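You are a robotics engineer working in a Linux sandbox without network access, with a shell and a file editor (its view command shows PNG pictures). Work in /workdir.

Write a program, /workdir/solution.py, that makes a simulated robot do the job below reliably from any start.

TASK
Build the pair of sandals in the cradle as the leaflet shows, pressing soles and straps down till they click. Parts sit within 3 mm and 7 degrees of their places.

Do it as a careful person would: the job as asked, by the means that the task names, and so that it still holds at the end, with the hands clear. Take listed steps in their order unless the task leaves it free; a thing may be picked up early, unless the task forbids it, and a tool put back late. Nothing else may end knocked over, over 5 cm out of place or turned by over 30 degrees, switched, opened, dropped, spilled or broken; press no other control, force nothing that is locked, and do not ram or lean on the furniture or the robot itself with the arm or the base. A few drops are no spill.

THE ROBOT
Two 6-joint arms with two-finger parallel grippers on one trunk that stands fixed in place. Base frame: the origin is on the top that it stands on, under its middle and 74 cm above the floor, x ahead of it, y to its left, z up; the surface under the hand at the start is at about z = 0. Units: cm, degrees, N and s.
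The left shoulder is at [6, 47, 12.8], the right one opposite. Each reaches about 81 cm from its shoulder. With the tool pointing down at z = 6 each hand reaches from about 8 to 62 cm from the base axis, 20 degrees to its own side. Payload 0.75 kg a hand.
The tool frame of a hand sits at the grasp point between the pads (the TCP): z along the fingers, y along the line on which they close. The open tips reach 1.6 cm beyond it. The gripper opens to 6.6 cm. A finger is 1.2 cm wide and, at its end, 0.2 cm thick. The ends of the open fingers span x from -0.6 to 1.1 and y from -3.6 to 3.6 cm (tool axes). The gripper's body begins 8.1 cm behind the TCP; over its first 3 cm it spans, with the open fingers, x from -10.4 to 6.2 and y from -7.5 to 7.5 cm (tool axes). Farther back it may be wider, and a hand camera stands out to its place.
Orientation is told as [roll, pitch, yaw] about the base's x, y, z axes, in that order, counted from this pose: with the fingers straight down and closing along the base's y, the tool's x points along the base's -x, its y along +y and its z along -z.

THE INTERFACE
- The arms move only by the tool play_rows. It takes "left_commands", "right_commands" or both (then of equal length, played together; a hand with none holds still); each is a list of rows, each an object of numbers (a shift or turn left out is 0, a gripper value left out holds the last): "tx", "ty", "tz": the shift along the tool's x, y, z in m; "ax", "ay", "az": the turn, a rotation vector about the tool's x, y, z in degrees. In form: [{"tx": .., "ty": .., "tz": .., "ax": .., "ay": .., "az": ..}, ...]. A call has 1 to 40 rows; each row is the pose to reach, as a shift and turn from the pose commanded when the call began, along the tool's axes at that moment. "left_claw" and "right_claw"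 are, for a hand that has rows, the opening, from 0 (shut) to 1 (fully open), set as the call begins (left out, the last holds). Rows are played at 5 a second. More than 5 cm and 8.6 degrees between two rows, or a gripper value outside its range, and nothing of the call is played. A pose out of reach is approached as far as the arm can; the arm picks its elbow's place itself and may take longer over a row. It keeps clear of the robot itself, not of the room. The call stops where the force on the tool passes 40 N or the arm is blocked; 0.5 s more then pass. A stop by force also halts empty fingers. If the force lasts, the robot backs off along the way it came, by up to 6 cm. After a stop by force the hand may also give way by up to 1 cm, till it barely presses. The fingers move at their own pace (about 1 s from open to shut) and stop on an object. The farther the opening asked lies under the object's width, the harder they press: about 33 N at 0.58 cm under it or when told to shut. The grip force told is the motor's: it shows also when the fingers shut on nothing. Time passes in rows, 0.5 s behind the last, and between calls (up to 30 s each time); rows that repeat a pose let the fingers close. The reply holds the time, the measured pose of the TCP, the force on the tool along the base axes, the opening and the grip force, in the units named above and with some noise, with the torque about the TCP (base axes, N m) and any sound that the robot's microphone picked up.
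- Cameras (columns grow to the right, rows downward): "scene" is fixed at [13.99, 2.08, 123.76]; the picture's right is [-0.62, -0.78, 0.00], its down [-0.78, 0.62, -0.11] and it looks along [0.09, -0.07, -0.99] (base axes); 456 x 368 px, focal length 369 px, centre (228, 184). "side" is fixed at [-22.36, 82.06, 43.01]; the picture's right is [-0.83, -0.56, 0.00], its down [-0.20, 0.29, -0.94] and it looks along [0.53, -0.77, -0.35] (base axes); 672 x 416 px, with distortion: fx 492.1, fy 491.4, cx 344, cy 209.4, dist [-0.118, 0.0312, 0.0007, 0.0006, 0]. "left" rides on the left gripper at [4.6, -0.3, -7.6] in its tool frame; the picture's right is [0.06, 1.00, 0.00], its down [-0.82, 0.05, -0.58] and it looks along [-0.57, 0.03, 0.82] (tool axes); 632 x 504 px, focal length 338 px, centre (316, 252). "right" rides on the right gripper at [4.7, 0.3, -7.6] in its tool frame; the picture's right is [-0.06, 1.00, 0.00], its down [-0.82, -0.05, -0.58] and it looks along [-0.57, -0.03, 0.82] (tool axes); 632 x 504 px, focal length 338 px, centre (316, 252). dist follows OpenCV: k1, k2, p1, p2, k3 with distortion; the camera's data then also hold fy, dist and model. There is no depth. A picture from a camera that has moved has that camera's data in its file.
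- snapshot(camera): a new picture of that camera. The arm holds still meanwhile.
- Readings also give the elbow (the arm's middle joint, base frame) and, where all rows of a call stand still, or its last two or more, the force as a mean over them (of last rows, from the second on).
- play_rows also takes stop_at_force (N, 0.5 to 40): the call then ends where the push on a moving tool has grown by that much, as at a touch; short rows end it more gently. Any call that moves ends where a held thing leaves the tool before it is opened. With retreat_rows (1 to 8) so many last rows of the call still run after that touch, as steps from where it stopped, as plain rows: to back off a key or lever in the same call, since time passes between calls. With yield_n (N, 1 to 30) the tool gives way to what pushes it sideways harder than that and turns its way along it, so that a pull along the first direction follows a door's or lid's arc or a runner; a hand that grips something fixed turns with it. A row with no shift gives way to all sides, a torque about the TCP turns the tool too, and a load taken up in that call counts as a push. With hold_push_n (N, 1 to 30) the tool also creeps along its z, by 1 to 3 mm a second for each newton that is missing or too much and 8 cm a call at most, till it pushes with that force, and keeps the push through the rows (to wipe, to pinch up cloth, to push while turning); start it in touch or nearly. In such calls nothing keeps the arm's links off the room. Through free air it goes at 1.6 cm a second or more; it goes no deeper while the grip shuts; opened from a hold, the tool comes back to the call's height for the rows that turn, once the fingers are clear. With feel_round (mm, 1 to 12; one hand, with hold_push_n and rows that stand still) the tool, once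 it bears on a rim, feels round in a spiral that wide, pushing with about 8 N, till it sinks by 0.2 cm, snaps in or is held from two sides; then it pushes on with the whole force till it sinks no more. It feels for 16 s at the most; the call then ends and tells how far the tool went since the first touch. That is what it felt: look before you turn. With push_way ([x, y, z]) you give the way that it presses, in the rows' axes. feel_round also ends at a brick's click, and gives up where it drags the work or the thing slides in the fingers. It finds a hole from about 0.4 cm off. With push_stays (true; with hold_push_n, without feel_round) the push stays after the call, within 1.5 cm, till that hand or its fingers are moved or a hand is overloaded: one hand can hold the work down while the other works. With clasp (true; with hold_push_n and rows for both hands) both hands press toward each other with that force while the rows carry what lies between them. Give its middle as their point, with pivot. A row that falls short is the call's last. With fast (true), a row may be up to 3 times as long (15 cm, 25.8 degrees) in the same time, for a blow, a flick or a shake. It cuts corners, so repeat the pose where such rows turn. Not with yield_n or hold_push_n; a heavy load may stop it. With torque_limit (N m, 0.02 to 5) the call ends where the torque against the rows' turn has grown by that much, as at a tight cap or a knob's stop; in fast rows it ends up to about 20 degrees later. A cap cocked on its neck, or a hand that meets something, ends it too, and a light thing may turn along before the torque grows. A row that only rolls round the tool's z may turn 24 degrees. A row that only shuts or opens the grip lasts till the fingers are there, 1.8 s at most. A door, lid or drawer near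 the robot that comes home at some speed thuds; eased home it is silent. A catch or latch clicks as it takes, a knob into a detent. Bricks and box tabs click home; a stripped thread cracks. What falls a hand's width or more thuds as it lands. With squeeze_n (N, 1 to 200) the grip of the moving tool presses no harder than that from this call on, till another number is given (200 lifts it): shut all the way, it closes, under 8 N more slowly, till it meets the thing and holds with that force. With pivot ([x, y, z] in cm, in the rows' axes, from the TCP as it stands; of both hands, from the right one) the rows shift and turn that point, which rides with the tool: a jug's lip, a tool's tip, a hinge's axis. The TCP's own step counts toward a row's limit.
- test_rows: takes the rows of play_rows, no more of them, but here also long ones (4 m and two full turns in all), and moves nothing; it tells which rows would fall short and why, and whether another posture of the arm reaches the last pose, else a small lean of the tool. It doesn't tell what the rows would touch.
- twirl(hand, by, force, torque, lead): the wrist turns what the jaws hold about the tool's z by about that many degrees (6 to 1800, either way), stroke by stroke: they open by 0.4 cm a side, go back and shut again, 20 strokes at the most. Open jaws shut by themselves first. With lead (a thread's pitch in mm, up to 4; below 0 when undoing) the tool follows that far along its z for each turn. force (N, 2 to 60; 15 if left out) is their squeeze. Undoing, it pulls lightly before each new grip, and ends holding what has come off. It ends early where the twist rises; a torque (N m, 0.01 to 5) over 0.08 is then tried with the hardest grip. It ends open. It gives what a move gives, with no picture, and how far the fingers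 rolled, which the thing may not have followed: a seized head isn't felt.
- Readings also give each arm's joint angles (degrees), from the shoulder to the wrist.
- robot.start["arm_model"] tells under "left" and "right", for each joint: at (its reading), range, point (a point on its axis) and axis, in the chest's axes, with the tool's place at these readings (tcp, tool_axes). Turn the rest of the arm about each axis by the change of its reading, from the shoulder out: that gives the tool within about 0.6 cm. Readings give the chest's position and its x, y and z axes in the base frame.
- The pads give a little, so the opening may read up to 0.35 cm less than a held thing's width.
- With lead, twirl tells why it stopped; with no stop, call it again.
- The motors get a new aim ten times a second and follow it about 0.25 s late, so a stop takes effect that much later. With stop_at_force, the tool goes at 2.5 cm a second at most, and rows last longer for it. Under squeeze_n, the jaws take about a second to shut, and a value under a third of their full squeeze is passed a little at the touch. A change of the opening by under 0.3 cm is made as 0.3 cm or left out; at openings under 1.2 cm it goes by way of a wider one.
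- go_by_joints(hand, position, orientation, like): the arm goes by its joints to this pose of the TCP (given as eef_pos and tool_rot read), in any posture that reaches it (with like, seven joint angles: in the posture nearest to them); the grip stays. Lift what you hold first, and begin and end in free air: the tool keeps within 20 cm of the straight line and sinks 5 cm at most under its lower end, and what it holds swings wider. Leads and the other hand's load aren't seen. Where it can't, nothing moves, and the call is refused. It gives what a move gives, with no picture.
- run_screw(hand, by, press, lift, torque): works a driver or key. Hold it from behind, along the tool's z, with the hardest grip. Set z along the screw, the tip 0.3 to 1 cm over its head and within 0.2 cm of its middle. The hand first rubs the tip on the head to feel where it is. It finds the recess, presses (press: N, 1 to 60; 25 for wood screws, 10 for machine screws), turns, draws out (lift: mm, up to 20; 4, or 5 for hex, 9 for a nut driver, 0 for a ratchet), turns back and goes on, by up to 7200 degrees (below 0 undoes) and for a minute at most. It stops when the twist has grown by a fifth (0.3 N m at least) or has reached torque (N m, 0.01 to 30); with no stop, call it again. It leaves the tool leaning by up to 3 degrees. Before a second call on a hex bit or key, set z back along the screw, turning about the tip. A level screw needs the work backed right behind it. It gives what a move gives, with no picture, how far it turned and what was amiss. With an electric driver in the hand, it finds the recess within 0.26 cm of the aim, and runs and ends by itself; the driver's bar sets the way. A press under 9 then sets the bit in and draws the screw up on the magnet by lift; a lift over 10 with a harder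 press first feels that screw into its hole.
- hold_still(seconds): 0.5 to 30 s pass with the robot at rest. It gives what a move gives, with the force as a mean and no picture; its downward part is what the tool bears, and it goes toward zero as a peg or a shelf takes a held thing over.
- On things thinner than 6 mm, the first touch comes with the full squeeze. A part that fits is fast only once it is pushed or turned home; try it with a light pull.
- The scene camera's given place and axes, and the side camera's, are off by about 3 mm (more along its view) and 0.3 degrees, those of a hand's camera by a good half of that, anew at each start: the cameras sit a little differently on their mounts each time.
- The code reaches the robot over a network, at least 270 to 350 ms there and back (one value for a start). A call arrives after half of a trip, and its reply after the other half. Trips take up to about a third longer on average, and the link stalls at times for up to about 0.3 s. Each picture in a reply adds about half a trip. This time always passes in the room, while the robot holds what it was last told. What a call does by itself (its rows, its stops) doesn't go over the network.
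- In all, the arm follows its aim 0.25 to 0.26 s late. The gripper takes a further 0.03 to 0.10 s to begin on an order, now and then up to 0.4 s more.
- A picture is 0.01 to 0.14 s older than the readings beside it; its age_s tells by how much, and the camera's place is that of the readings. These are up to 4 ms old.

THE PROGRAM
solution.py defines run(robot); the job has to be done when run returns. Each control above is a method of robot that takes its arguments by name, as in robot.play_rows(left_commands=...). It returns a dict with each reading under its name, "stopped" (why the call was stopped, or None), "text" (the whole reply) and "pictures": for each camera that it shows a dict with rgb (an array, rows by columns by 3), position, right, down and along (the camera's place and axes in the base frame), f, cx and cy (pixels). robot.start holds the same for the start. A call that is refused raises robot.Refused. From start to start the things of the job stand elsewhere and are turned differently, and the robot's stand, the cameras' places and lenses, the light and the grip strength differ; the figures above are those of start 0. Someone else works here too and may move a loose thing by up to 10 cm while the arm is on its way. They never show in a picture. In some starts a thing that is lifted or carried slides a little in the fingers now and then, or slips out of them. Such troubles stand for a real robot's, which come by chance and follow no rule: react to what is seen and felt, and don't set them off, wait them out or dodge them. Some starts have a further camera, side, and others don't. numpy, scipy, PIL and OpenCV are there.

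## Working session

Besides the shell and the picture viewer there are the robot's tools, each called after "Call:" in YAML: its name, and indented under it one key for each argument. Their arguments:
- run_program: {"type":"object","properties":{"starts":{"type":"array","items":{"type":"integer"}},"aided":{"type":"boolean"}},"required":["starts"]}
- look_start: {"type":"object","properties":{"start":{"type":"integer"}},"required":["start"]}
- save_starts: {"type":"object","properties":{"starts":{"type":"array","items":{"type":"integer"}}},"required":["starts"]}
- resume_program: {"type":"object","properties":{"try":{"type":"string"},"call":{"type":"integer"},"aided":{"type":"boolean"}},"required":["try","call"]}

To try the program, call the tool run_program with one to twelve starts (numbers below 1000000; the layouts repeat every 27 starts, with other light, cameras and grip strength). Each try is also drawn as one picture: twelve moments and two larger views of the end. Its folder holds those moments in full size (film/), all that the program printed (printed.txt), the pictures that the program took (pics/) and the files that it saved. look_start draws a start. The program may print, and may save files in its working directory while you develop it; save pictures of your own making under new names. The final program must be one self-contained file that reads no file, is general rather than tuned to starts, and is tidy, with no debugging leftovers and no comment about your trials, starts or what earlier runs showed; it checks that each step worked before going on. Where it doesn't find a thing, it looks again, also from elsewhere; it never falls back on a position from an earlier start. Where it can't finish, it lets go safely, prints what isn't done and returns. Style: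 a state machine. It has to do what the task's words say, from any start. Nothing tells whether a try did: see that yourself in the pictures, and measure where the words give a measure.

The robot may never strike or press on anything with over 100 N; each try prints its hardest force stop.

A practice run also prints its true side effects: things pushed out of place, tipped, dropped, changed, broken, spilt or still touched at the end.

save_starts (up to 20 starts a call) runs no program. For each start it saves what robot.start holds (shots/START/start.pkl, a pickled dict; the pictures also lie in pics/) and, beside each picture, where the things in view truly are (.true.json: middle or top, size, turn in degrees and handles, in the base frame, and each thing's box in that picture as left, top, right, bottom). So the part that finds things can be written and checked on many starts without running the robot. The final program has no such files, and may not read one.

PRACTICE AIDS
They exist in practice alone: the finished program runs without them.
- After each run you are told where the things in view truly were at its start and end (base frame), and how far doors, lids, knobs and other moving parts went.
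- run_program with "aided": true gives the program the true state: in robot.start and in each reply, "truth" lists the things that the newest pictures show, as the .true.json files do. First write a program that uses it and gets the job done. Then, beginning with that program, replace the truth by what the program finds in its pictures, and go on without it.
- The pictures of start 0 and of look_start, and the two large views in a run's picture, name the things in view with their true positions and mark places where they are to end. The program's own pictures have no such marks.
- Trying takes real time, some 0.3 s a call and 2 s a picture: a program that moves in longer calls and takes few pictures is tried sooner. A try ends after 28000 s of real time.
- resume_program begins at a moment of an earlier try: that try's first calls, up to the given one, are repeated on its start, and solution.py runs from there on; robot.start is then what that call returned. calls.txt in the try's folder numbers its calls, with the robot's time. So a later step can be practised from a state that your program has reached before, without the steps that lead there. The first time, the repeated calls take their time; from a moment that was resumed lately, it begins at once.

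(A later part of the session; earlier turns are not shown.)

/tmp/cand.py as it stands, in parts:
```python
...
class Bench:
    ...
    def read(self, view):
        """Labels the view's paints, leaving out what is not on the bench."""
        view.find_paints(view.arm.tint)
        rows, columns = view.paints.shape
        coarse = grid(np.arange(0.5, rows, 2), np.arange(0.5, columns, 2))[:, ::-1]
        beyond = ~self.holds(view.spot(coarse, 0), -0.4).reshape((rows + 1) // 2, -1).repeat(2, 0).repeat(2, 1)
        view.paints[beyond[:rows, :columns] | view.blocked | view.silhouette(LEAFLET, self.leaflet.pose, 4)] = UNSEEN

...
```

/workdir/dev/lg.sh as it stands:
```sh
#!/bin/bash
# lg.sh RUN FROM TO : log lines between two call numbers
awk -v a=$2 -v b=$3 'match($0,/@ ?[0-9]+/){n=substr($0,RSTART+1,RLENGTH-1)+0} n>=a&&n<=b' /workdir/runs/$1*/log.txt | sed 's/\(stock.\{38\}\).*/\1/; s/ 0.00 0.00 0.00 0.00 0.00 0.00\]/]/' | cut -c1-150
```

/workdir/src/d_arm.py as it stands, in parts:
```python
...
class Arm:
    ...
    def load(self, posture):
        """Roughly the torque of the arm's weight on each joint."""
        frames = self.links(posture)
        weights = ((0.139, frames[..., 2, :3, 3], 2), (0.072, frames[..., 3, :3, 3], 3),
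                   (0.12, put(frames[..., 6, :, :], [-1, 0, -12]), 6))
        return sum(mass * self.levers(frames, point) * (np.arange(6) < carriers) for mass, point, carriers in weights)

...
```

View /workdir/runs/041_start180/film.png

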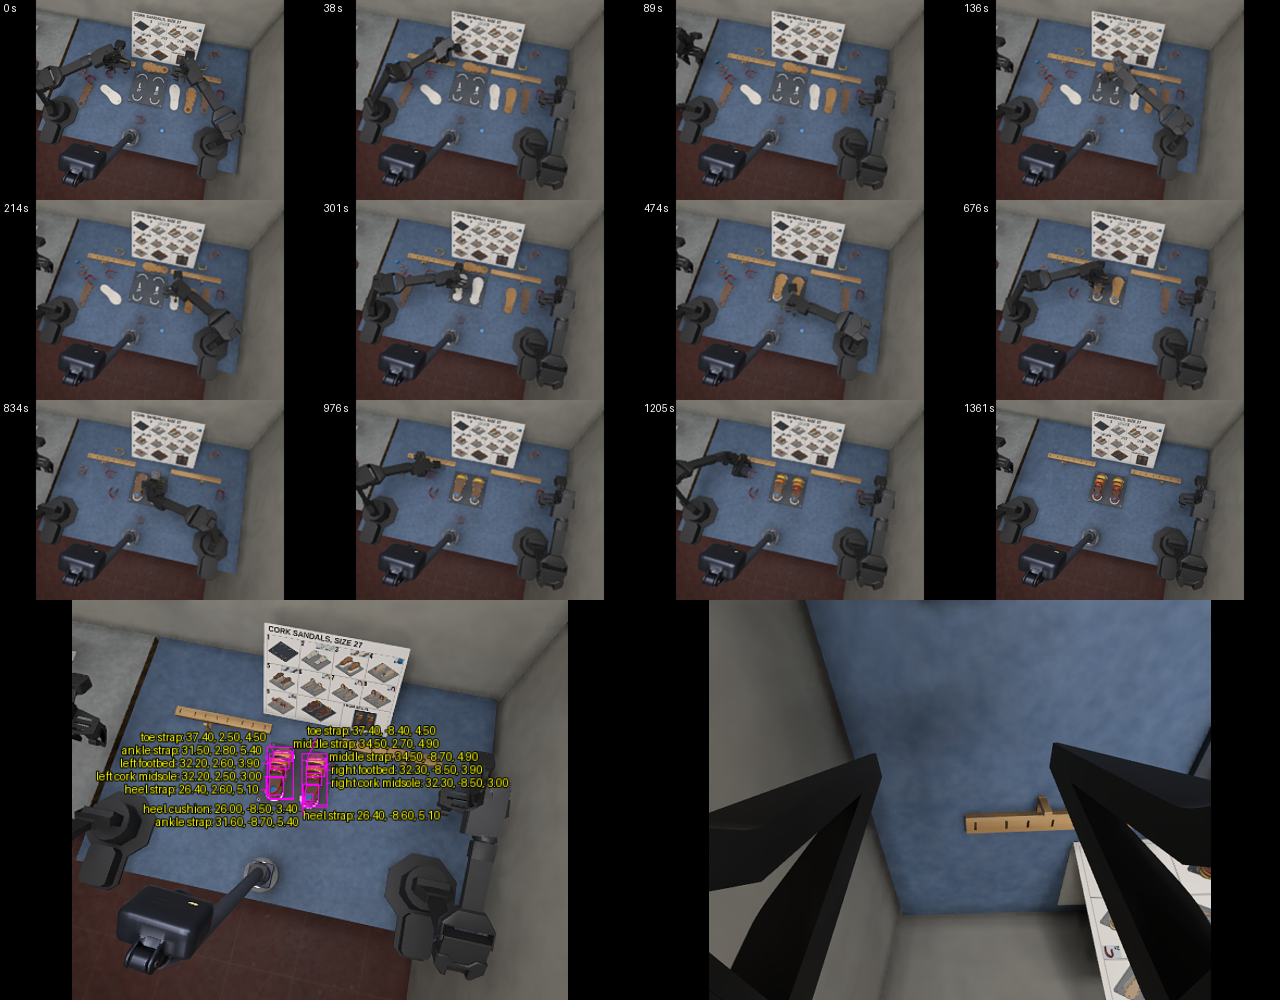

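View /workdir/runs/041_start179/film.png

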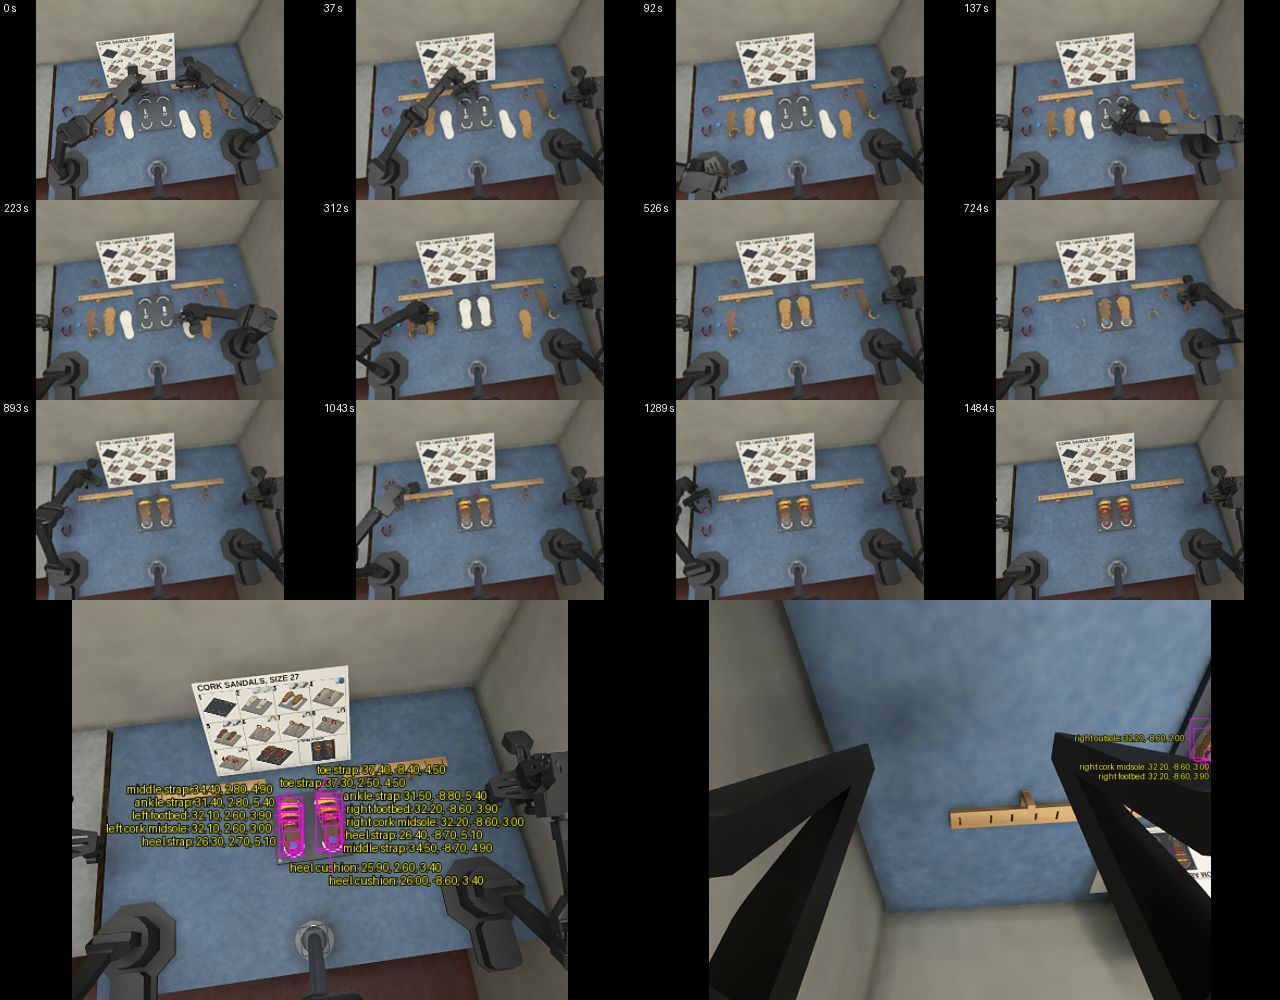

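```bash
cd /workdir && python3 - <<'E'
import json,glob,re
d='runs/041_start179'
calls=[l.split() for l in open(d+'/calls.txt')]
snaps=[c for c in calls if c[-1]=='snapshot']
fs=sorted((f for f in glob.glob(d+'/pics/*.json') if '/000_' not in f),key=lambda f:int(f.split('/')[-1].split('_')[0]))
print(len(snaps),len(fs))
last=0
for c,f in zip(snaps,fs):
    j=json.load(open(f)); n=int(c[0])
    if float(c[1])>860: print(n,c[1],f.split('/')[-1],[round(x,1) for x in j['position']],[round(x,2) for x in j['along']],''.join(k[-1][0] for k in calls[last:n-1]))
    last=n
E
```

```text
168 168
425 860.5 473_left.json [27.8, 2.6, 9.8] [0.98, 0.09, -0.18] ppppppppp
438 885.1 486_left.json [49.5, 35.1, 15.0] [0.72, -0.31, -0.62] pppppppppppp
442 890.1 490_left.json [50.7, 34.5, 10.1] [0.72, -0.3, -0.63] ppp
446 897.7 495_left.json [50.7, 34.7, 11.2] [0.72, -0.29, -0.63] ppp
449 904.8 498_left.json [33.5, 11.4, 12.5] [0.01, 0.73, -0.68] pp
458 920.3 507_left.json [36.4, 24.6, 16.3] [-0.07, -0.16, -0.98] pppppppp
465 934.4 514_left.json [23.1, 40.8, 24.3] [0.28, -0.55, -0.79] pppppp
467 937.1 516_left.json [30.1, 30.9, 25.2] [-0.09, -0.42, -0.9] p
469 941.3 519_left.json [11.5, 28.4, 24.8] [0.51, -0.18, -0.84] p
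472 949.7 522_left.json [36.1, 30.9, 10.3] [-0.06, -0.98, -0.18] pp
476 954.7 526_left.json [35.6, 27.7, 6.4] [-0.06, -0.98, -0.18] ppp
483 963.8 533_left.json [35.7, 27.6, 6.5] [-0.06, -0.98, -0.18] pppppp
487 971.3 537_left.json [35.6, 27.8, 7.8] [-0.05, -0.98, -0.18] ppp
490 978.0 540_left.json [30.7, 4.5, 17.9] [0.17, -0.09, -0.98] pp
494 983.1 544_left.json [31.1, 4.7, 15.9] [0.16, -0.08, -0.98] ppp
498 988.4 548_left.json [30.9, 4.6, 15.8] [0.16, -0.08, -0.98] ppp
502 993.9 553_left.json [31.0, 4.6, 16.0] [0.16, -0.08, -0.98] ppp
530 1051.1 582_right.json [44.3, -32.0, 15.4] [-0.1, -0.11, -0.99] ppppppppppppppppppppppppppp
543 1069.6 595_right.json [40.8, -32.3, 12.7] [-0.09, -0.11, -0.99] pppppppppppp
556 1087.4 608_right.json [40.8, -32.3, 12.7] [-0.1, -0.11, -0.99] pppppppppppp
563 1099.7 616_right.json [24.5, -39.5, 29.3] [0.27, 0.01, -0.96] pppgpp
565 1102.7 618_right.json [26.4, -50.6, 29.3] [0.16, 0.29, -0.94] p
567 1106.4 620_right.json [33.4, -34.1, 16.2] [0.58, 0.03, -0.81] p
571 1111.2 624_right.json [33.3, -34.3, 11.1] [0.58, 0.04, -0.81] ppp
575 1118.5 628_right.json [33.3, -34.4, 12.5] [0.57, 0.04, -0.82] ppp
577 1123.5 630_right.json [33.2, -20.2, 13.2] [0.08, -0.59, -0.81] p
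586 1139.2 639_right.json [34.5, -30.6, 15.2] [-0.07, 0.07, -1.0] pppppppp
590 1144.4 643_right.json [33.9, -27.5, 11.4] [-0.07, 0.08, -0.99] ppp
594 1151.4 647_right.json [33.9, -27.5, 12.8] [-0.07, 0.08, -0.99] ppp
597 1158.2 651_right.json [25.1, -8.3, 12.3] [0.99, -0.02, -0.1] pp
601 1163.3 655_right.json [25.1, -8.1, 10.4] [1.0, -0.02, -0.09] ppp
614 1186.5 668_right.json [40.5, -5.3, 14.6] [0.78, 0.07, -0.62] pppppppppppp
618 1191.3 672_right.json [41.6, -5.1, 9.6] [0.78, 0.08, -0.62] ppp
622 1198.9 676_right.json [41.7, -5.2, 10.8] [0.78, 0.07, -0.63] ppp
625 1205.3 679_right.json [34.4, -29.1, 11.7] [-0.11, 0.73, -0.67] pp
635 1225.6 690_right.json [34.7, -30.5, 15.1] [-0.07, 0.07, -0.99] ppppppppp
639 1230.5 694_right.json [33.7, -27.3, 11.4] [-0.07, 0.08, -0.99] ppp
643 1237.8 698_right.json [33.6, -27.4, 12.7] [-0.07, 0.07, -0.99] ppp
646 1244.9 701_right.json [22.2, -8.2, 12.8] [1.0, -0.02, -0.1] pp
650 1250.3 705_right.json [22.3, -8.3, 11.0] [0.99, -0.01, -0.1] ppp
666 1280.9 721_left.json [45.0, 50.9, 16.4] [-0.01, -0.03, -1.0] ppppppppppppppp
670 1286.0 725_left.json [42.5, 49.7, 12.4] [-0.02, -0.02, -1.0] ppp
674 1293.6 730_left.json [42.6, 49.6, 13.7] [-0.02, -0.03, -1.0] ppp
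677 1300.4 733_left.json [21.3, 2.9, 11.3] [0.99, 0.09, -0.11] pp
681 1305.7 737_left.json [21.6, 3.1, 9.5] [0.99, 0.11, -0.1] ppp
696 1333.4 752_left.json [21.4, 46.1, 17.7] [0.72, 0.15, -0.68] pppppppppppppp
700 1338.4 756_left.json [22.4, 46.6, 12.7] [0.71, 0.18, -0.68] ppp
704 1345.8 760_left.json [22.2, 46.5, 13.9] [0.72, 0.16, -0.68] ppp
706 1350.7 762_left.json [29.1, 2.5, 21.1] [-0.01, -0.0, -1.0] p
710 1356.1 766_left.json [29.7, 2.9, 19.1] [-0.01, -0.01, -1.0] ppp
728 1395.8 785_right.json [65.9, -31.6, 18.4] [-0.41, 0.43, -0.8] ppppppppppppppppp
732 1400.8 789_right.json [66.1, -30.4, 13.1] [-0.42, 0.41, -0.81] ppp
736 1407.8 793_right.json [66.1, -30.6, 15.2] [-0.42, 0.42, -0.81] ppp
738 1410.3 795_right.json [62.8, -35.0, 16.3] [-0.45, 0.39, -0.8] p
747 1424.6 804_right.json [60.2, -30.0, 19.5] [-0.16, 0.16, -0.97] pppppppp
751 1429.6 808_right.json [61.4, -31.3, 14.8] [-0.16, 0.15, -0.97] ppp
755 1437.2 813_right.json [61.4, -31.3, 16.0] [-0.17, 0.15, -0.97] ppp
757 1442.1 815_right.json [35.7, -8.8, 16.5] [-0.86, -0.01, -0.52] p
761 1447.4 819_right.json [35.5, -8.8, 14.8] [-0.85, -0.01, -0.53] ppp
765 1452.8 823_right.json [35.5, -8.9, 14.7] [-0.85, -0.01, -0.53] ppp
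769 1458.1 827_right.json [35.5, -9.0, 14.7] [-0.85, -0.0, -0.53] ppp
```

```bash
cd /workdir && python3 - <<'E'
import cv2,numpy as np,json
d='runs/041_start179/pics/'
ims=[cv2.imread(d+f'{n}_right.png')[::-1,::-1].copy() for n in (582,595,608,616,620,624)]
for im,n in zip(ims,(582,595,608,616,620,624)): cv2.putText(im,str(n),(4,20),0,.7,(0,255,255),2)
cv2.imwrite('pics/a.png',np.vstack([np.hstack(ims[:3]),np.hstack(ims[3:])]))
for n in (582,595,608): print(json.load(open(d+f'{n}_right.json')))
E
sed -n 526,564p runs/041_start179/calls.txt | tr '\n' ';'; grep -n "def make_rack" -A22 src/b_shapes.py; grep -n "def obstacles" -A8 src/g_bench.py; grep -n "def things" -B1 -A4 src/g_bench.py
```

```text
{'position': [44.29, -32.05, 15.39], 'right': [-0.1307, 0.987, -0.0942], 'down': [0.9862, 0.1197, -0.1146], 'along': [-0.1018, -0.1078, -0.9889], 'f': 338.2, 'cx': 316.0, 'cy': 252.0, 'age_s': 0.047}
{'position': [40.8, -32.27, 12.68], 'right': [-0.1338, 0.9867, -0.0928], 'down': [0.9869, 0.1241, -0.1031], 'along': [-0.0902, -0.1053, -0.9903], 'f': 338.2, 'cx': 316.0, 'cy': 252.0, 'age_s': 0.05}
{'position': [40.77, -32.28, 12.67], 'right': [-0.1375, 0.9862, -0.0924], 'down': [0.9858, 0.1271, -0.1099], 'along': [-0.0966, -0.1062, -0.9896], 'f': 338.2, 'cx': 316.0, 'cy': 252.0, 'age_s': 0.043}
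526 1038.6 s play_rows;527 1043.4 s play_rows;528 1047.2 s play_rows;529 1050.7 s play_rows;530 1051.1 s snapshot;531 1052.9 s play_rows;532 1054.2 s play_rows;533 1055.8 s play_rows;534 1057.4 s play_rows;535 1058.7 s play_rows;536 1060.3 s play_rows;537 1061.9 s play_rows;538 1063.2 s play_rows;539 1064.8 s play_rows;540 1066.4 s play_rows;541 1067.6 s play_rows;542 1069.2 s play_rows;543 1069.6 s snapshot;544 1071.4 s play_rows;545 1072.7 s play_rows;546 1074.3 s play_rows;547 1075.7 s play_rows;548 1077.0 s play_rows;549 1078.6 s play_rows;550 1080.0 s play_rows;551 1081.3 s play_rows;552 1082.9 s play_rows;553 1084.3 s play_rows;554 1085.5 s play_rows;555 1087.1 s play_rows;556 1087.4 s snapshot;557 1090.1 s play_rows;558 1092.3 s play_rows;559 1094.0 s play_rows;560 1095.0 s go_by_joints;561 1096.6 s play_rows;562 1099.4 s play_rows;563 1099.7 s snapshot;564 1102.4 s play_rows;237:def make_rack(side):
238-    shape = Shape(CORK)
239-    shape.add_prism(box(0, 0, 1.675, 16.4), 0, 1.38)
240-    shape.add_prism(box(-4.26, 4.1 * side, 0.43, 0.58), 0, 4.12)
241-    shape.add_prism(box(-2.75, 4.1 * side, 1.08, 0.58), 0, 0.54)
242-    for y in (-14.36, -10.244, -6.65, -1.545, 2.081, 6.112, 9.679, 14.89):
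243-        shape.add_mark(box(0, y * side, 0.82, 0.187), 1.38)
244-    return shape
245-
246-
247-def make_leaflet():
248-    shape = Shape(WHITE)
249-    shape.add_prism(EASEL, -21, 21, spin(X, 90))
250-    return shape
251-
252-
253-EASEL = np.array([[-9.65, 0], [5.65, 26.5], [9.65, 0]])
254-# The bench that the cradle is screwed to, in the cradle's axes. Walls stand behind it and to its right.
255-BENCH_FROM, BENCH_TO = np.array([-40, -60.7]), np.array([42, 60])
256-CRADLE, LEAFLET = make_cradle(), make_leaflet()
257-RACKS = {side: make_rack(side) for side in (1, -1)}
258-
259-# The hand as convex pieces, in tool axes. A finger's y counts from its pad.
140:    def obstacles(self, arm, *without, floor=0):
141-        return Obstacles(arm, self.room, [thing for thing in self.things if thing not in without], floor)
142-
143-    def over(self, thing, depth):
144-        """The loose parts that lie over a thing, or no more than this depth below its top."""
145-        top = height_map(thing.cloud, np.nan)
146-        return [part for part in self.loose if part is not thing and norm(part.middle - thing.middle) < 18
147-                and (height_map(part.cloud, np.nan, np.fmin) > top - depth).sum() > 2]
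148-
116-    @property
117:    def things(self):
118-        return [self.cradle, *self.racks, *self.built, *self.loose]
119-
120-    def goal(self, kind, side):
121-        return self.cradle.pose @ seat(side) @ kind.offset(side)
```

View /workdir/pics/a.png

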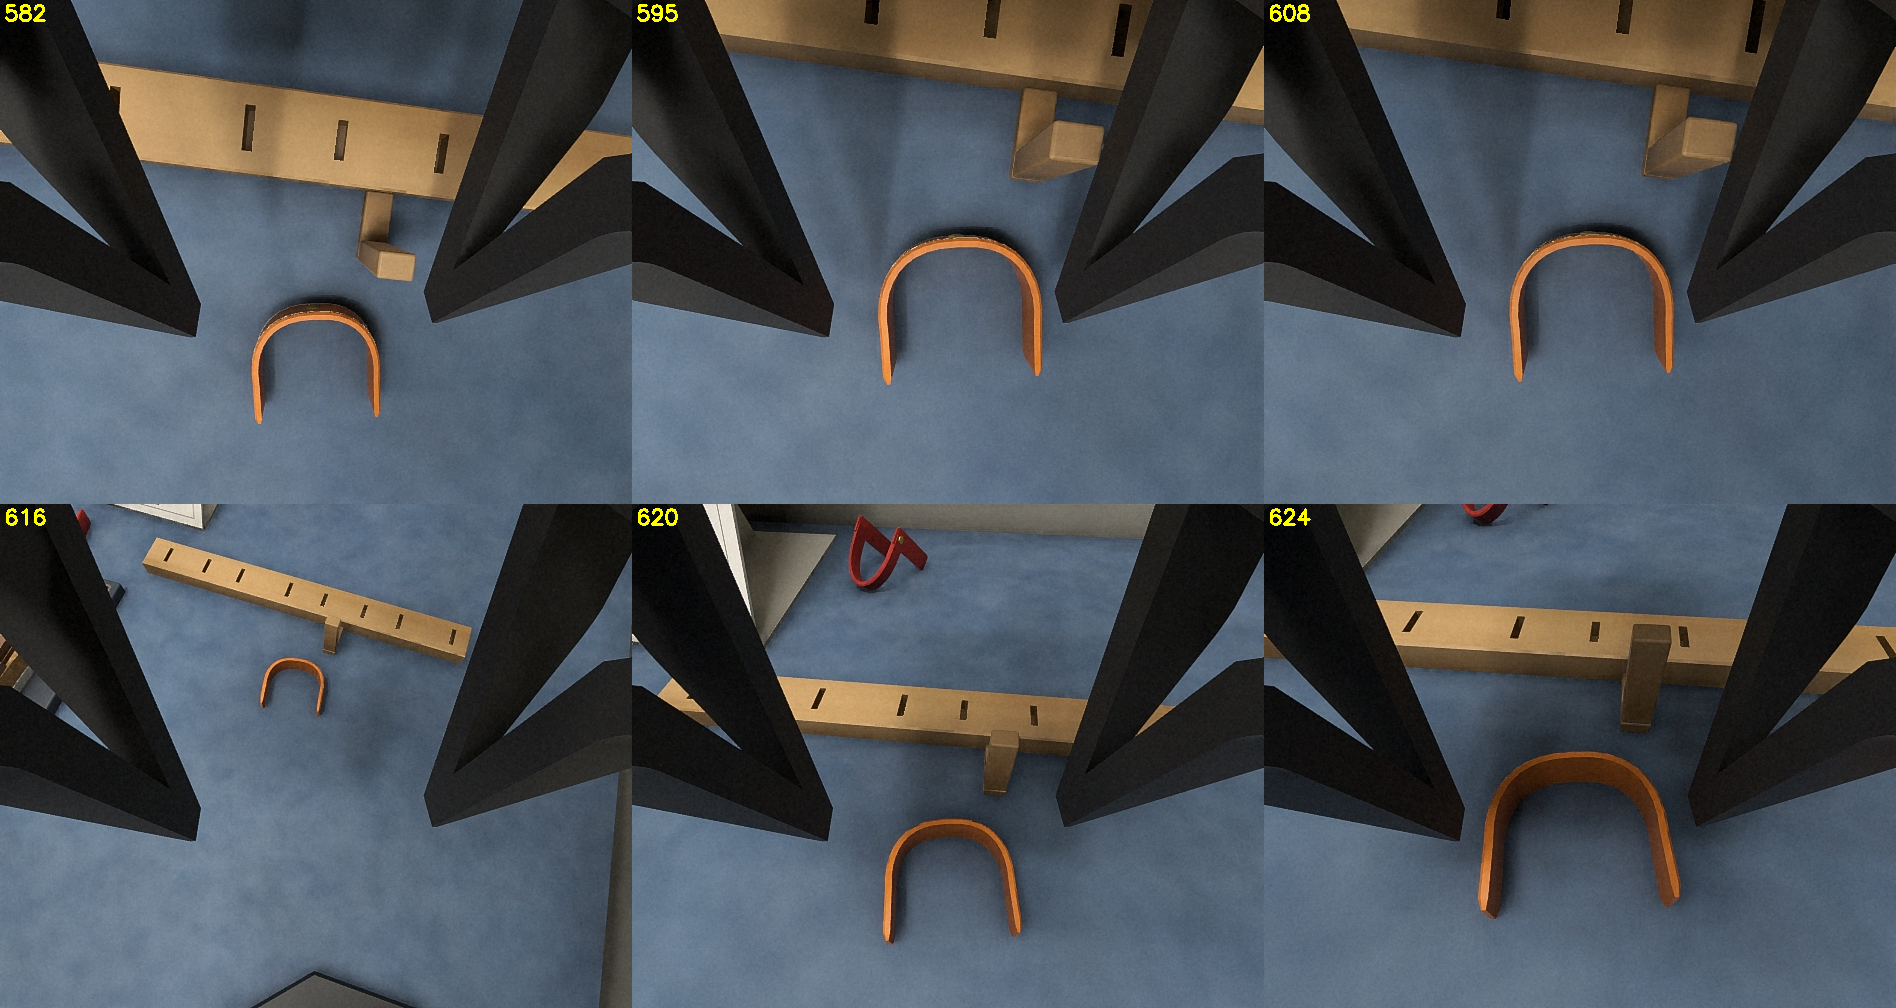

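```bash
cd /workdir && python3 - <<'E'
import glob,re,numpy as np
rows=[]
for f in sorted(glob.glob('runs/0[23]*/log.txt')):
    if f.split('/')[1][:3]<'025': continue
    st=None; L=open(f).read().split('\n'); mv=''
    for i,l in enumerate(L):
        if l.startswith('MOVE'): mv=l
        m=re.match(r'  (\w+) @(\d+)',l)
        if m: st,n=m.groups()
        m=re.match(r'    close_in (\d+) \[(.*?)\]',l)
        if m:
            v=np.array(m.group(2).split(),float); rows.append((st,int(m.group(1)),np.hypot(*v[:2]),v[2],f.split('/')[1],n,mv[:70]))
for st in ('take','set_down','aim','press','tamp'):
    r=[x for x in rows if x[0]==st]
    if not r: continue
    a=np.array([x[1:4] for x in r]); print(st,len(r),'xy',np.percentile(a[:,1],[50,99,99.8,100]).round(2),'z',np.percentile(a[:,2],[0,1,50,99,99.8,100]).round(2),'4 attempts',(a[:,0]>=12).sum())
print()
for x in sorted((x for x in rows if x[0]=='take' and (x[2]>0.22 or x[3]>0.3)),key=lambda x:-x[2])[:25]: print(x[1],round(x[2],2),x[3],*x[4:])
E
grep -h "MOVE middle" runs/026_start44/log.txt runs/029_start71/log.txt | cut -c1-160
```

```text
take 1407 xy [0.07 0.16 0.18 0.19] z [-0.65 -0.27 -0.02  0.19  0.32  1.49] 4 attempts 3
set_down 326 xy [0.08 0.22 0.27 0.27] z [-0.34 -0.28 -0.02  0.17  0.2   0.23] 4 attempts 0
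aim 1264 xy [0.07 0.15 0.26 0.3 ] z [-0.42 -0.25 -0.01  0.23  0.27  0.32] 4 attempts 67
press 225 xy [0.08 0.16 0.17 0.17] z [-0.3  -0.29 -0.02  0.2   0.23  0.23] 4 attempts 0
tamp 18 xy [0.06 0.13 0.13 0.13] z [-0.29 -0.28 -0.04  0.08  0.08  0.08] 4 attempts 0

3 0.11 0.42 025_start33 670 MOVE heel strap -1 at [60 -42 1] c1.4 right w4.3+1.8 b-16 q [15 46 59 
6 0.09 0.34 030_start74 424 MOVE footbed 1 at [33 2 3] c6.4 right w4.9+1.7 b28 q [76 55 45 -36 96 
3 0.07 1.49 030_start74 424 MOVE footbed 1 at [33 2 3] c6.4 right w4.9+1.7 b28 q [76 55 45 -36 96 
3 0.06 0.32 029_start70 833 MOVE heel strap 1 at [45 11 2] c0.9 left w4.3+1.8 b-24 q [-43 46 53 -1
MOVE middle strap 1 at [57 32 1] c4.1 left w5.3+1.3 b105 q [-14 30 88 -8 46 12] > [-52 26 94 8 69 -139] ASIDE [34 18 1]
MOVE middle strap 1 at [34 18 1] c2.0 left w5.3+1.3 b48 q [-24 18 123 -66 47 -59] > [-73 30 91 53 58 -107] 
MOVE middle strap -1 at [38 -33 1] c4.6 right w5.3+1.3 b48 q [19 40 82 4 100 9] > [72 22 106 -64 53 112] 
MOVE middle strap 1 at [57 32 1] c4.1 left w5.3+1.3 b90 q [-15 39 70 -4 70 9] > [-46 20 104 -4 56 -128] ASIDE [34 18 1]
MOVE middle strap 1 at [34 18 1] c2.0 left w5.3+1.3 b48 q [-24 18 123 -66 46 -58] > [-73 30 92 53 58 -108] 
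MOVE middle strap -1 at [38 -33 1] c4.1 right w5.3+1.3 b90 q [24 10 121 -3 50 15] > [41 14 115 -2 52 121] ASIDE [34 -24 1]
MOVE middle strap -1 at [34 -24 1] c2.0 right w5.3+1.3 b48 q [15 15 129 56 51 52] > [72 22 106 -64 53 112] 
```

```bash
cd /workdir && dev/lg.sh 030_start74 385 500
```

```text
  approach @391 862s
MOVE footbed 1 at [27 27 0] c2.0 left w4.9+1.7 b0 q [-46 -0 134 -1 44 -54] > [-64 44 56 -1 79 -65] 
    confirm 393 True moved [-0.01 0.01 -0.03] 0.0 [255 242] truth d=[-0.27 0.15 -0.13] yaw 7.0 tilt 0
  take @393 865s
    close_in 3 [-0.06 0.07 -0.09] rot [-0.3 -0.0 0.1]
    confirm 397 True moved [-0.01 0.05 -0.03] 0.2 [512 420] truth d=[-0.28 0.19 -0.16] yaw 7.0 tilt 0
    sink 398 1.70 went [0.05 0.08 -1.68] F [-0.1, -1.3, 3.3] 
  weigh_up @400 873s
    held 401 [-0.02 0.03 0.01 -0.18 -0.02 1.32] [236 219] sq -0.045 op 4.51 truth d=[-0.30 0.26 -0.22] yaw 6.0 tilt 0
INJECTED drop 405 footbed [31.0 0.1 9.4]
TROUBLE 405 carry held thing left the tool (injected)
  recover @405 884s
  weigh_up @407 885s
TROUBLE 408 weigh_up the footbed isn't in the fingers
  recover @408 886s
  search @411 889s
    confirm 421 False moved [0.00 0.00 0.00] 0.0 [548 296] truth d=[-0.82 -4.07 0.97] yaw 15.0 tilt 42
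    stock 4 views: 9 loose 7 built; toe strap [
  approach @421 906s
MOVE footbed 1 at [33 2 3] c6.4 right w4.9+1.7 b28 q [76 55 45 -36 96 -131] > [72 29 87 -29 60 -93] 
    confirm 424 True moved [0.09 -0.11 -0.16] 7.1 [259 223] truth d=[0.02 0.11 0.01] yaw 15.0 tilt 42
  take @424 912s
    close_in 6 [0.07 -0.06 0.34] rot [0.1 -0.1 0.1]
    confirm 431 True moved [0.01 -0.03 -0.02] 0.6 [455 412] truth d=[0.03 0.08 -0.01] yaw 15.0 tilt 42
    close_in 3 [0.05 -0.05 1.49] rot [0.9 -0.0 -0.3]
    confirm 435 True moved [-0.01 -0.00 -0.00] 0.2 [483 413] truth d=[0.02 0.08 -0.01] yaw 15.0 tilt 42
    sink 436 3.10 went [0.20 0.22 -2.42] F [-0.5, -0.8, 2.5] 
  weigh_up @438 932s
TROUBLE 439 weigh_up the footbed isn't in the fingers
  recover @439 932s
  search @441 935s
    confirm 451 False moved [0.00 0.00 0.00] 0.0 [1074  329] truth d=[-0.82 -4.37 1.17] yaw 15.0 tilt 39
    stock 4 views: 9 loose 7 built; toe strap [
  approach @451 958s
MOVE footbed 1 at [33 2 3] c6.7 left w3.5+1.8 b-14 q [-50 25 104 -60 38 -19] > [-61 49 48 -13 89 -61] 
    confirm 453 True moved [-0.01 0.04 -0.00] 1.2 [291 241] truth d=[0.01 0.16 -0.09] yaw 15.0 tilt 39
  take @453 963s
    close_in 3 [0.12 0.04 -0.02] rot [0.1 0.0 -0.3]
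    confirm 457 True moved [-0.03 0.00 -0.00] 0.2 [575 471] truth d=[-0.01 0.16 -0.10] yaw 15.0 tilt 39
    sink 458 1.76 went [0.10 -0.02 -1.71] F [0.3, -2.2, 2.0] 
    STOPPED 459 stopped in row 4 (left hand): the held thing left the tool; the commanded pose is now the measured one
TROUBLE 459 take stopped in row 4 (left hand): the held thing left the tool; the commanded pose is now the measured one
  recover @459 970s
  search @462 974s
    confirm 470 False moved [0.00 0.00 0.00] 0.0 [655 509] truth d=[-1.02 -4.47 1.17] yaw 14.0 tilt 39
    stock 3 views: 9 loose 7 built; toe strap [
  approach @470 987s
MOVE footbed 1 at [33 2 3] c6.8 left w4.9+1.7 b-14 q [-48 25 104 -61 39 164] > [-60 51 44 -13 91 119] 
    confirm 474 True moved [0.23 0.13 -0.04] 1.3 [185 155] truth d=[0.02 0.19 -0.13] yaw 14.0 tilt 39
  take @474 996s
    close_in 3 [0.02 -0.07 0.11] rot [0.1 -0.1 -0.2]
    confirm 478 True moved [-0.01 -0.04 -0.02] 0.3 [361 289] truth d=[0.01 0.15 -0.15] yaw 14.0 tilt 39
    close_in 3 [0.05 -0.07 0.09] rot [-0.1 -0.0 0.0]
    confirm 482 True moved [0.02 0.06 0.03] 0.5 [362 288] truth d=[0.02 0.21 -0.12] yaw 14.0 tilt 39
    sink 483 1.69 went [0.10 -0.07 -1.53] F [0.0, -1.3, 3.2] 
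  weigh_up @485 1008s
    held 486 [-0.04 -0.01 -0.01 0.35 -0.36 -1.24] [168 132] sq -0.057 op 4.54 truth d=[-0.23 0.18 -0.04] yaw 15.0 tilt 40
INJECTED drop 489 footbed [31.1 2.2 11.4]
TROUBLE 489 carry held thing left the tool (injected)
  recover @489 1015s
  weigh_up @491 1016s
TROUBLE 492 weigh_up the footbed isn't in the fingers
  recover @492 1017s
  search @495 1019s
    confirm 506 False moved [0.00 0.00 0.00] 0.0 [817 399] truth d=[-1.12 -4.27 1.17] yaw 14.0 tilt 40
    stock 4 views: 9 loose 7 built; toe strap [
```

```bash
cd /workdir; md5sum solution.py dev/candidate_041.py; ls; grep -n "def close_in" -A45 src/d_arm.py; grep -n "close_in" src/*.py
```

```text
78d2fdb1062304746096f82a0319c105  solution.py
78d2fdb1062304746096f82a0319c105  dev/candidate_041.py
dev
pics
runs
shots
solution.py
src
start0
tab.py
181:    def close_in(self, goal, point, tolerance):
182-        """Brings a point of the tool to where it is at goal, from above and with no joint turning back on the way."""
183-        end = self.solve(goal)
184-        step = self.solve(raised(goal, 0.5)) - end
185-        backward = np.array([put(self.tool(end + nudge), point)[X] for nudge in np.eye(6)]) < put(goal, point)[X]
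186-        way = np.where(np.abs(step) > 0.06, np.sign(step), np.where(backward, 1, -1))
187-        step = way * np.maximum(np.abs(step), 0.3)
188-        for attempt in range(4):
189-            self.follow([end + k * step for k in (4, 3, 2)])
190-            for k in (1, 0):
191-                move = -way * np.maximum(-way * (end + k * step - self.posture), 0)
192-                self.play(self.command + np.outer([0.5, 1] if k else [0.5, 1, 1, 1], move))
193-            miss = put(self.pose, point) - put(goal, point)
194-            if norm(miss[:2]) < tolerance + 0.025 * attempt:
195-                break
196-        return miss
197-
198-    def rub(self, centre, radius, top, bottom):
199-        """Circles down from one height over a pose to another, spiralling out and in again."""
200-        along = np.linspace(0, 1, 18)
201-        radii, angles = radius * np.interp(along, [0, 0.25, 0.7, 0.95], [0.4, 1, 1, 0]), np.pi * (1 + 5.6 * along)
202-        heights = np.interp(along, [0, 0.85], [top, bottom])
203-        self.follow(self.solve(shift(radii * np.cos(angles), radii * np.sin(angles), heights) @ centre))
204-
205-    def bear_down(self, point, force, rows):
206-        """Pushes straight down at a point of the tool with about so many newtons more, as each joint gives."""
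207-        frames = self.links(self.posture)
208-        change = -force * GIVE * self.levers(frames, put(frames[6], point))
209-        self.play(self.command + np.outer(np.arange(1, rows + 1) / rows, change))
210-
211-    def relax(self):
212-        """Stops pushing, without drawing up."""
213-        posture, pose = self.posture, self.pose
214-        if not self.adrift:
215-            way = np.nan_to_num(np.sign(self.solve(raised(pose, -0.1)) - posture))
216-            self.play([self.lead(posture, 0.5 * way)] * 2)
217-
218-    def grip(self, opening, force=200):
219-        self.play([self.command] * 7, opening, squeeze_n=force)
220-        return self.reading("opening")
src/d_arm.py:181:    def close_in(self, goal, point, tolerance):
src/i_job.py:215:            arm.close_in(shift(*sidestep) @ raised(self.pick_pose(), POISE), PAD, 0.08 + 0.1 * room)
src/i_job.py:288:        arm.sink(1 + arm.close_in(raised(tool, 1), PAD, 0.3)[Z])
src/i_job.py:322:            arm.close_in(raised(self.seated, kind.entry + 0.35), feet.mean(0), 0.08 + 0.04 * kind.handed)
src/i_job.py:399:        arm.sink(0.7 + arm.close_in(raised(tool, 0.7), TIP, 0.15)[Z])
```

```bash
cd /workdir; grep -n "def take" -A110 src/i_job.py | head -220; cat dev/ed.py; cat dev/build.py
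```

```text
211:    def take(self):
212-        arm, grasp = self.arm, self.move.grasp
213-        room, sidestep = (grasp.opening - grasp.width) / 2, arm.sidestep(self.pick_pose())
214-        for _ in range(2):
215-            arm.close_in(shift(*sidestep) @ raised(self.pick_pose(), POISE), PAD, 0.08 + 0.1 * room)
216-            self.views = self.views[:1]
217-            if not self.see_part():
218-                self.rise(2)
219-                return self.choose
220-            miss = put(arm.tool(self.views[-1].posture), PAD) - put(self.pick_pose(), PAD) - sidestep
221-            if norm(miss[:2]) < 0.25 * room + 0.03:
222-                break
223-        arm.sink(miss[Z] - 0.05, sidestep)
224-        kind = self.move.part.kind
225-        if arm.grip(0, kind.squeeze) > grasp.width and kind.soft:  # the fingers lie beside a notch, not in it
226-            grasp.width = kind.pinches[0].width
227-        if not self.fingers_agree():
228-            self.lose_track(f"the fingers didn't close on the {kind.name}")
229-        self.bench.loose.remove(self.move.part)
230-        self.hold = shift(*(put(inv(arm.pose) @ self.pick_pose(), PAD) - PAD) * [1, 0, 1]) @ inv(grasp.closed.pose)
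231-        self.attempts = self.doubts = self.replans = 0
232-        self.tamped, self.clicks = False, self.link.clicks
233-        self.rise(3)
234-        return self.weigh_up
235-
236-    def fingers_agree(self):
237-        width = self.move.grasp.width
238-        return max(0.6 * width - 0.5, 0.1) < self.arm.reading("opening") < width + 0.6
239-
240-    def see_held(self, view, others=()):
241-        """Brings the hold up to date. Tells whether the part shows clearly; if it doesn't, the fingers must feel it."""
242-        part = self.move.part
243-        hold = fit_held(view, part, self.hold, self.move.grasp.width, others) if self.fingers_agree() else None
244-        if hold is not None:
245-            self.hold = hold
246-        part.pose = self.arm.pose @ self.hold
247-        if self.arm.reading("opening") <= 0.1:
248-            self.lose_track(f"the {part.kind.name} isn't in the fingers")
249-        return hold is not None
250-
251-    def weigh_up(self):
252-        """Sees how the part sits in the fingers, and decides where it can go from that hold."""
253-        move = self.move
254-        seen = self.see_held(self.arm.look())
255-        takes = {self.arm: replace(move.grasp, pose=inv(self.hold), cost=0, skew=0)[None]}
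256-        planner = Planner(self.bench, self.arms, move.part, move.side)
257-        self.attempts += 1
258-        onward = planner.build_in(takes) if move.builds and seen and self.attempts <= MOST_ATTEMPTS else None
259-        onward = onward or planner.lay_aside(takes, move.clear_of)
260-        if onward is None:
261-            raise Trouble(f"there is no place to put the {move.part.kind.name}")
262-        self.move = onward
263-        return self.carry
264-
265-    def carry(self):
266-        move, arm = self.move, self.arm
267-        self.travel(arm, arm.solve(raised(move.target @ inv(self.hold), HOVER)))
268-        return self.aim if move.builds else self.set_down
269-
270-    def slid(self):
271-        """Whether the part sits otherwise in the fingers than the move was planned for."""
272-        distance, angle = apart(self.move.grasp.pose @ shift(*PAD), inv(self.hold) @ shift(*PAD))
273-        slid = bool(distance > 0.35 or angle > 5)
274-        self.slides += slid
275-        return slid
276-
277-    def let_go(self):
278-        self.arm.grip(self.move.grasp.release)
279-        self.hold = None
280-        self.rise(3)
281-
282-    def set_down(self):
283-        move, arm = self.move, self.arm
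284-        self.see_held(arm.look())
285-        if self.slid():
286-            return self.weigh_up
287-        tool = move.target @ inv(self.hold)
288-        arm.sink(1 + arm.close_in(raised(tool, 1), PAD, 0.3)[Z])
289-        move.part.pose, move.part.moves = replace(move.part, pose=move.target).settled, move.part.moves + 1
290-        self.bench.loose.append(move.part)
291-        arm.relax()
292-        self.let_go()
293-        return self.reconsider if self.attempts > MOST_ATTEMPTS else self.choose
294-
295-    def reconsider(self):
296-        """Looks for what keeps a part out of its place, and doubts the part under it if no click vouches for that."""
297-        under = [part for part in self.bench.built if part.side == self.move.side]
298-        if under and not under[-1].kind.clicks:
299-            self.bench.built.remove(under[-1])
300-        self.suspects.append(self.bench.goal(self.move.part.kind, self.move.side)[:3, 3])
301-        self.troubles.append(f"the {self.move.part.kind.name} doesn't go into its place")
302-        return self.search
303-
304-    # ---- building it in
305-
306-    def aim(self):
307-        """Brings the part to just above its place, as the hand's camera sees the two."""
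308-        move, arm, kind = self.move, self.arm, self.move.part.kind
309-        for attempt in range(4):
310-            view = arm.look()
311-            if not self.see_held(view) or self.slid():
312-                self.rise(1)
313-                return self.weigh_up
314-            error = self.bench.register(view, move.side, [move.part, *self.bench.loose_near(move.target)])
315-            goal = self.bench.goal(kind, move.side)
316-            turn = min(kind.turns, key=lambda turn: apart(goal @ turn, move.target)[1])
317-            self.seated = error @ goal @ turn @ inv(self.hold)
318-            feet = put(self.hold, put(inv(turn), grid([-6, 6] if kind.handed else [0], [0], [0])))
319-            miss = put(arm.tool(view.posture), feet) - put(self.seated, feet)
320-            if attempt and norm(miss[:, :2] * [0.7, 1], axis=1).max() < 0.09 + 0.03 * attempt + 0.1 * kind.handed:
321-                break
"""sub(file, old, new): exact, unique replacement in src/."""
def sub(f,old,new):
    import glob; p=glob.glob(f'/workdir/src/{f}*.py')[0]; s=open(p).read()
    assert s.count(old)==1,(f,s.count(old),old[:60]); open(p,'w').write(s.replace(old,new))
"""python3 dev/build.py [out]: concatenates src/ into one file."""
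import glob,re,sys
parts=[re.sub(r'^from [a-i]_\w+ import \*\n','',open(f).read(),flags=re.M).strip('\n') for f in sorted(glob.glob('/workdir/src/[a-i]_*.py'))]
out=sys.argv[1] if len(sys.argv)>1 else '/workdir/solution.py'
open(out,'w').write('\n\n\n'.join(parts)+'\n'); compile(open(out).read(),out,'exec'); print(out,sum(1 for _ in open(out)),'lines')
```

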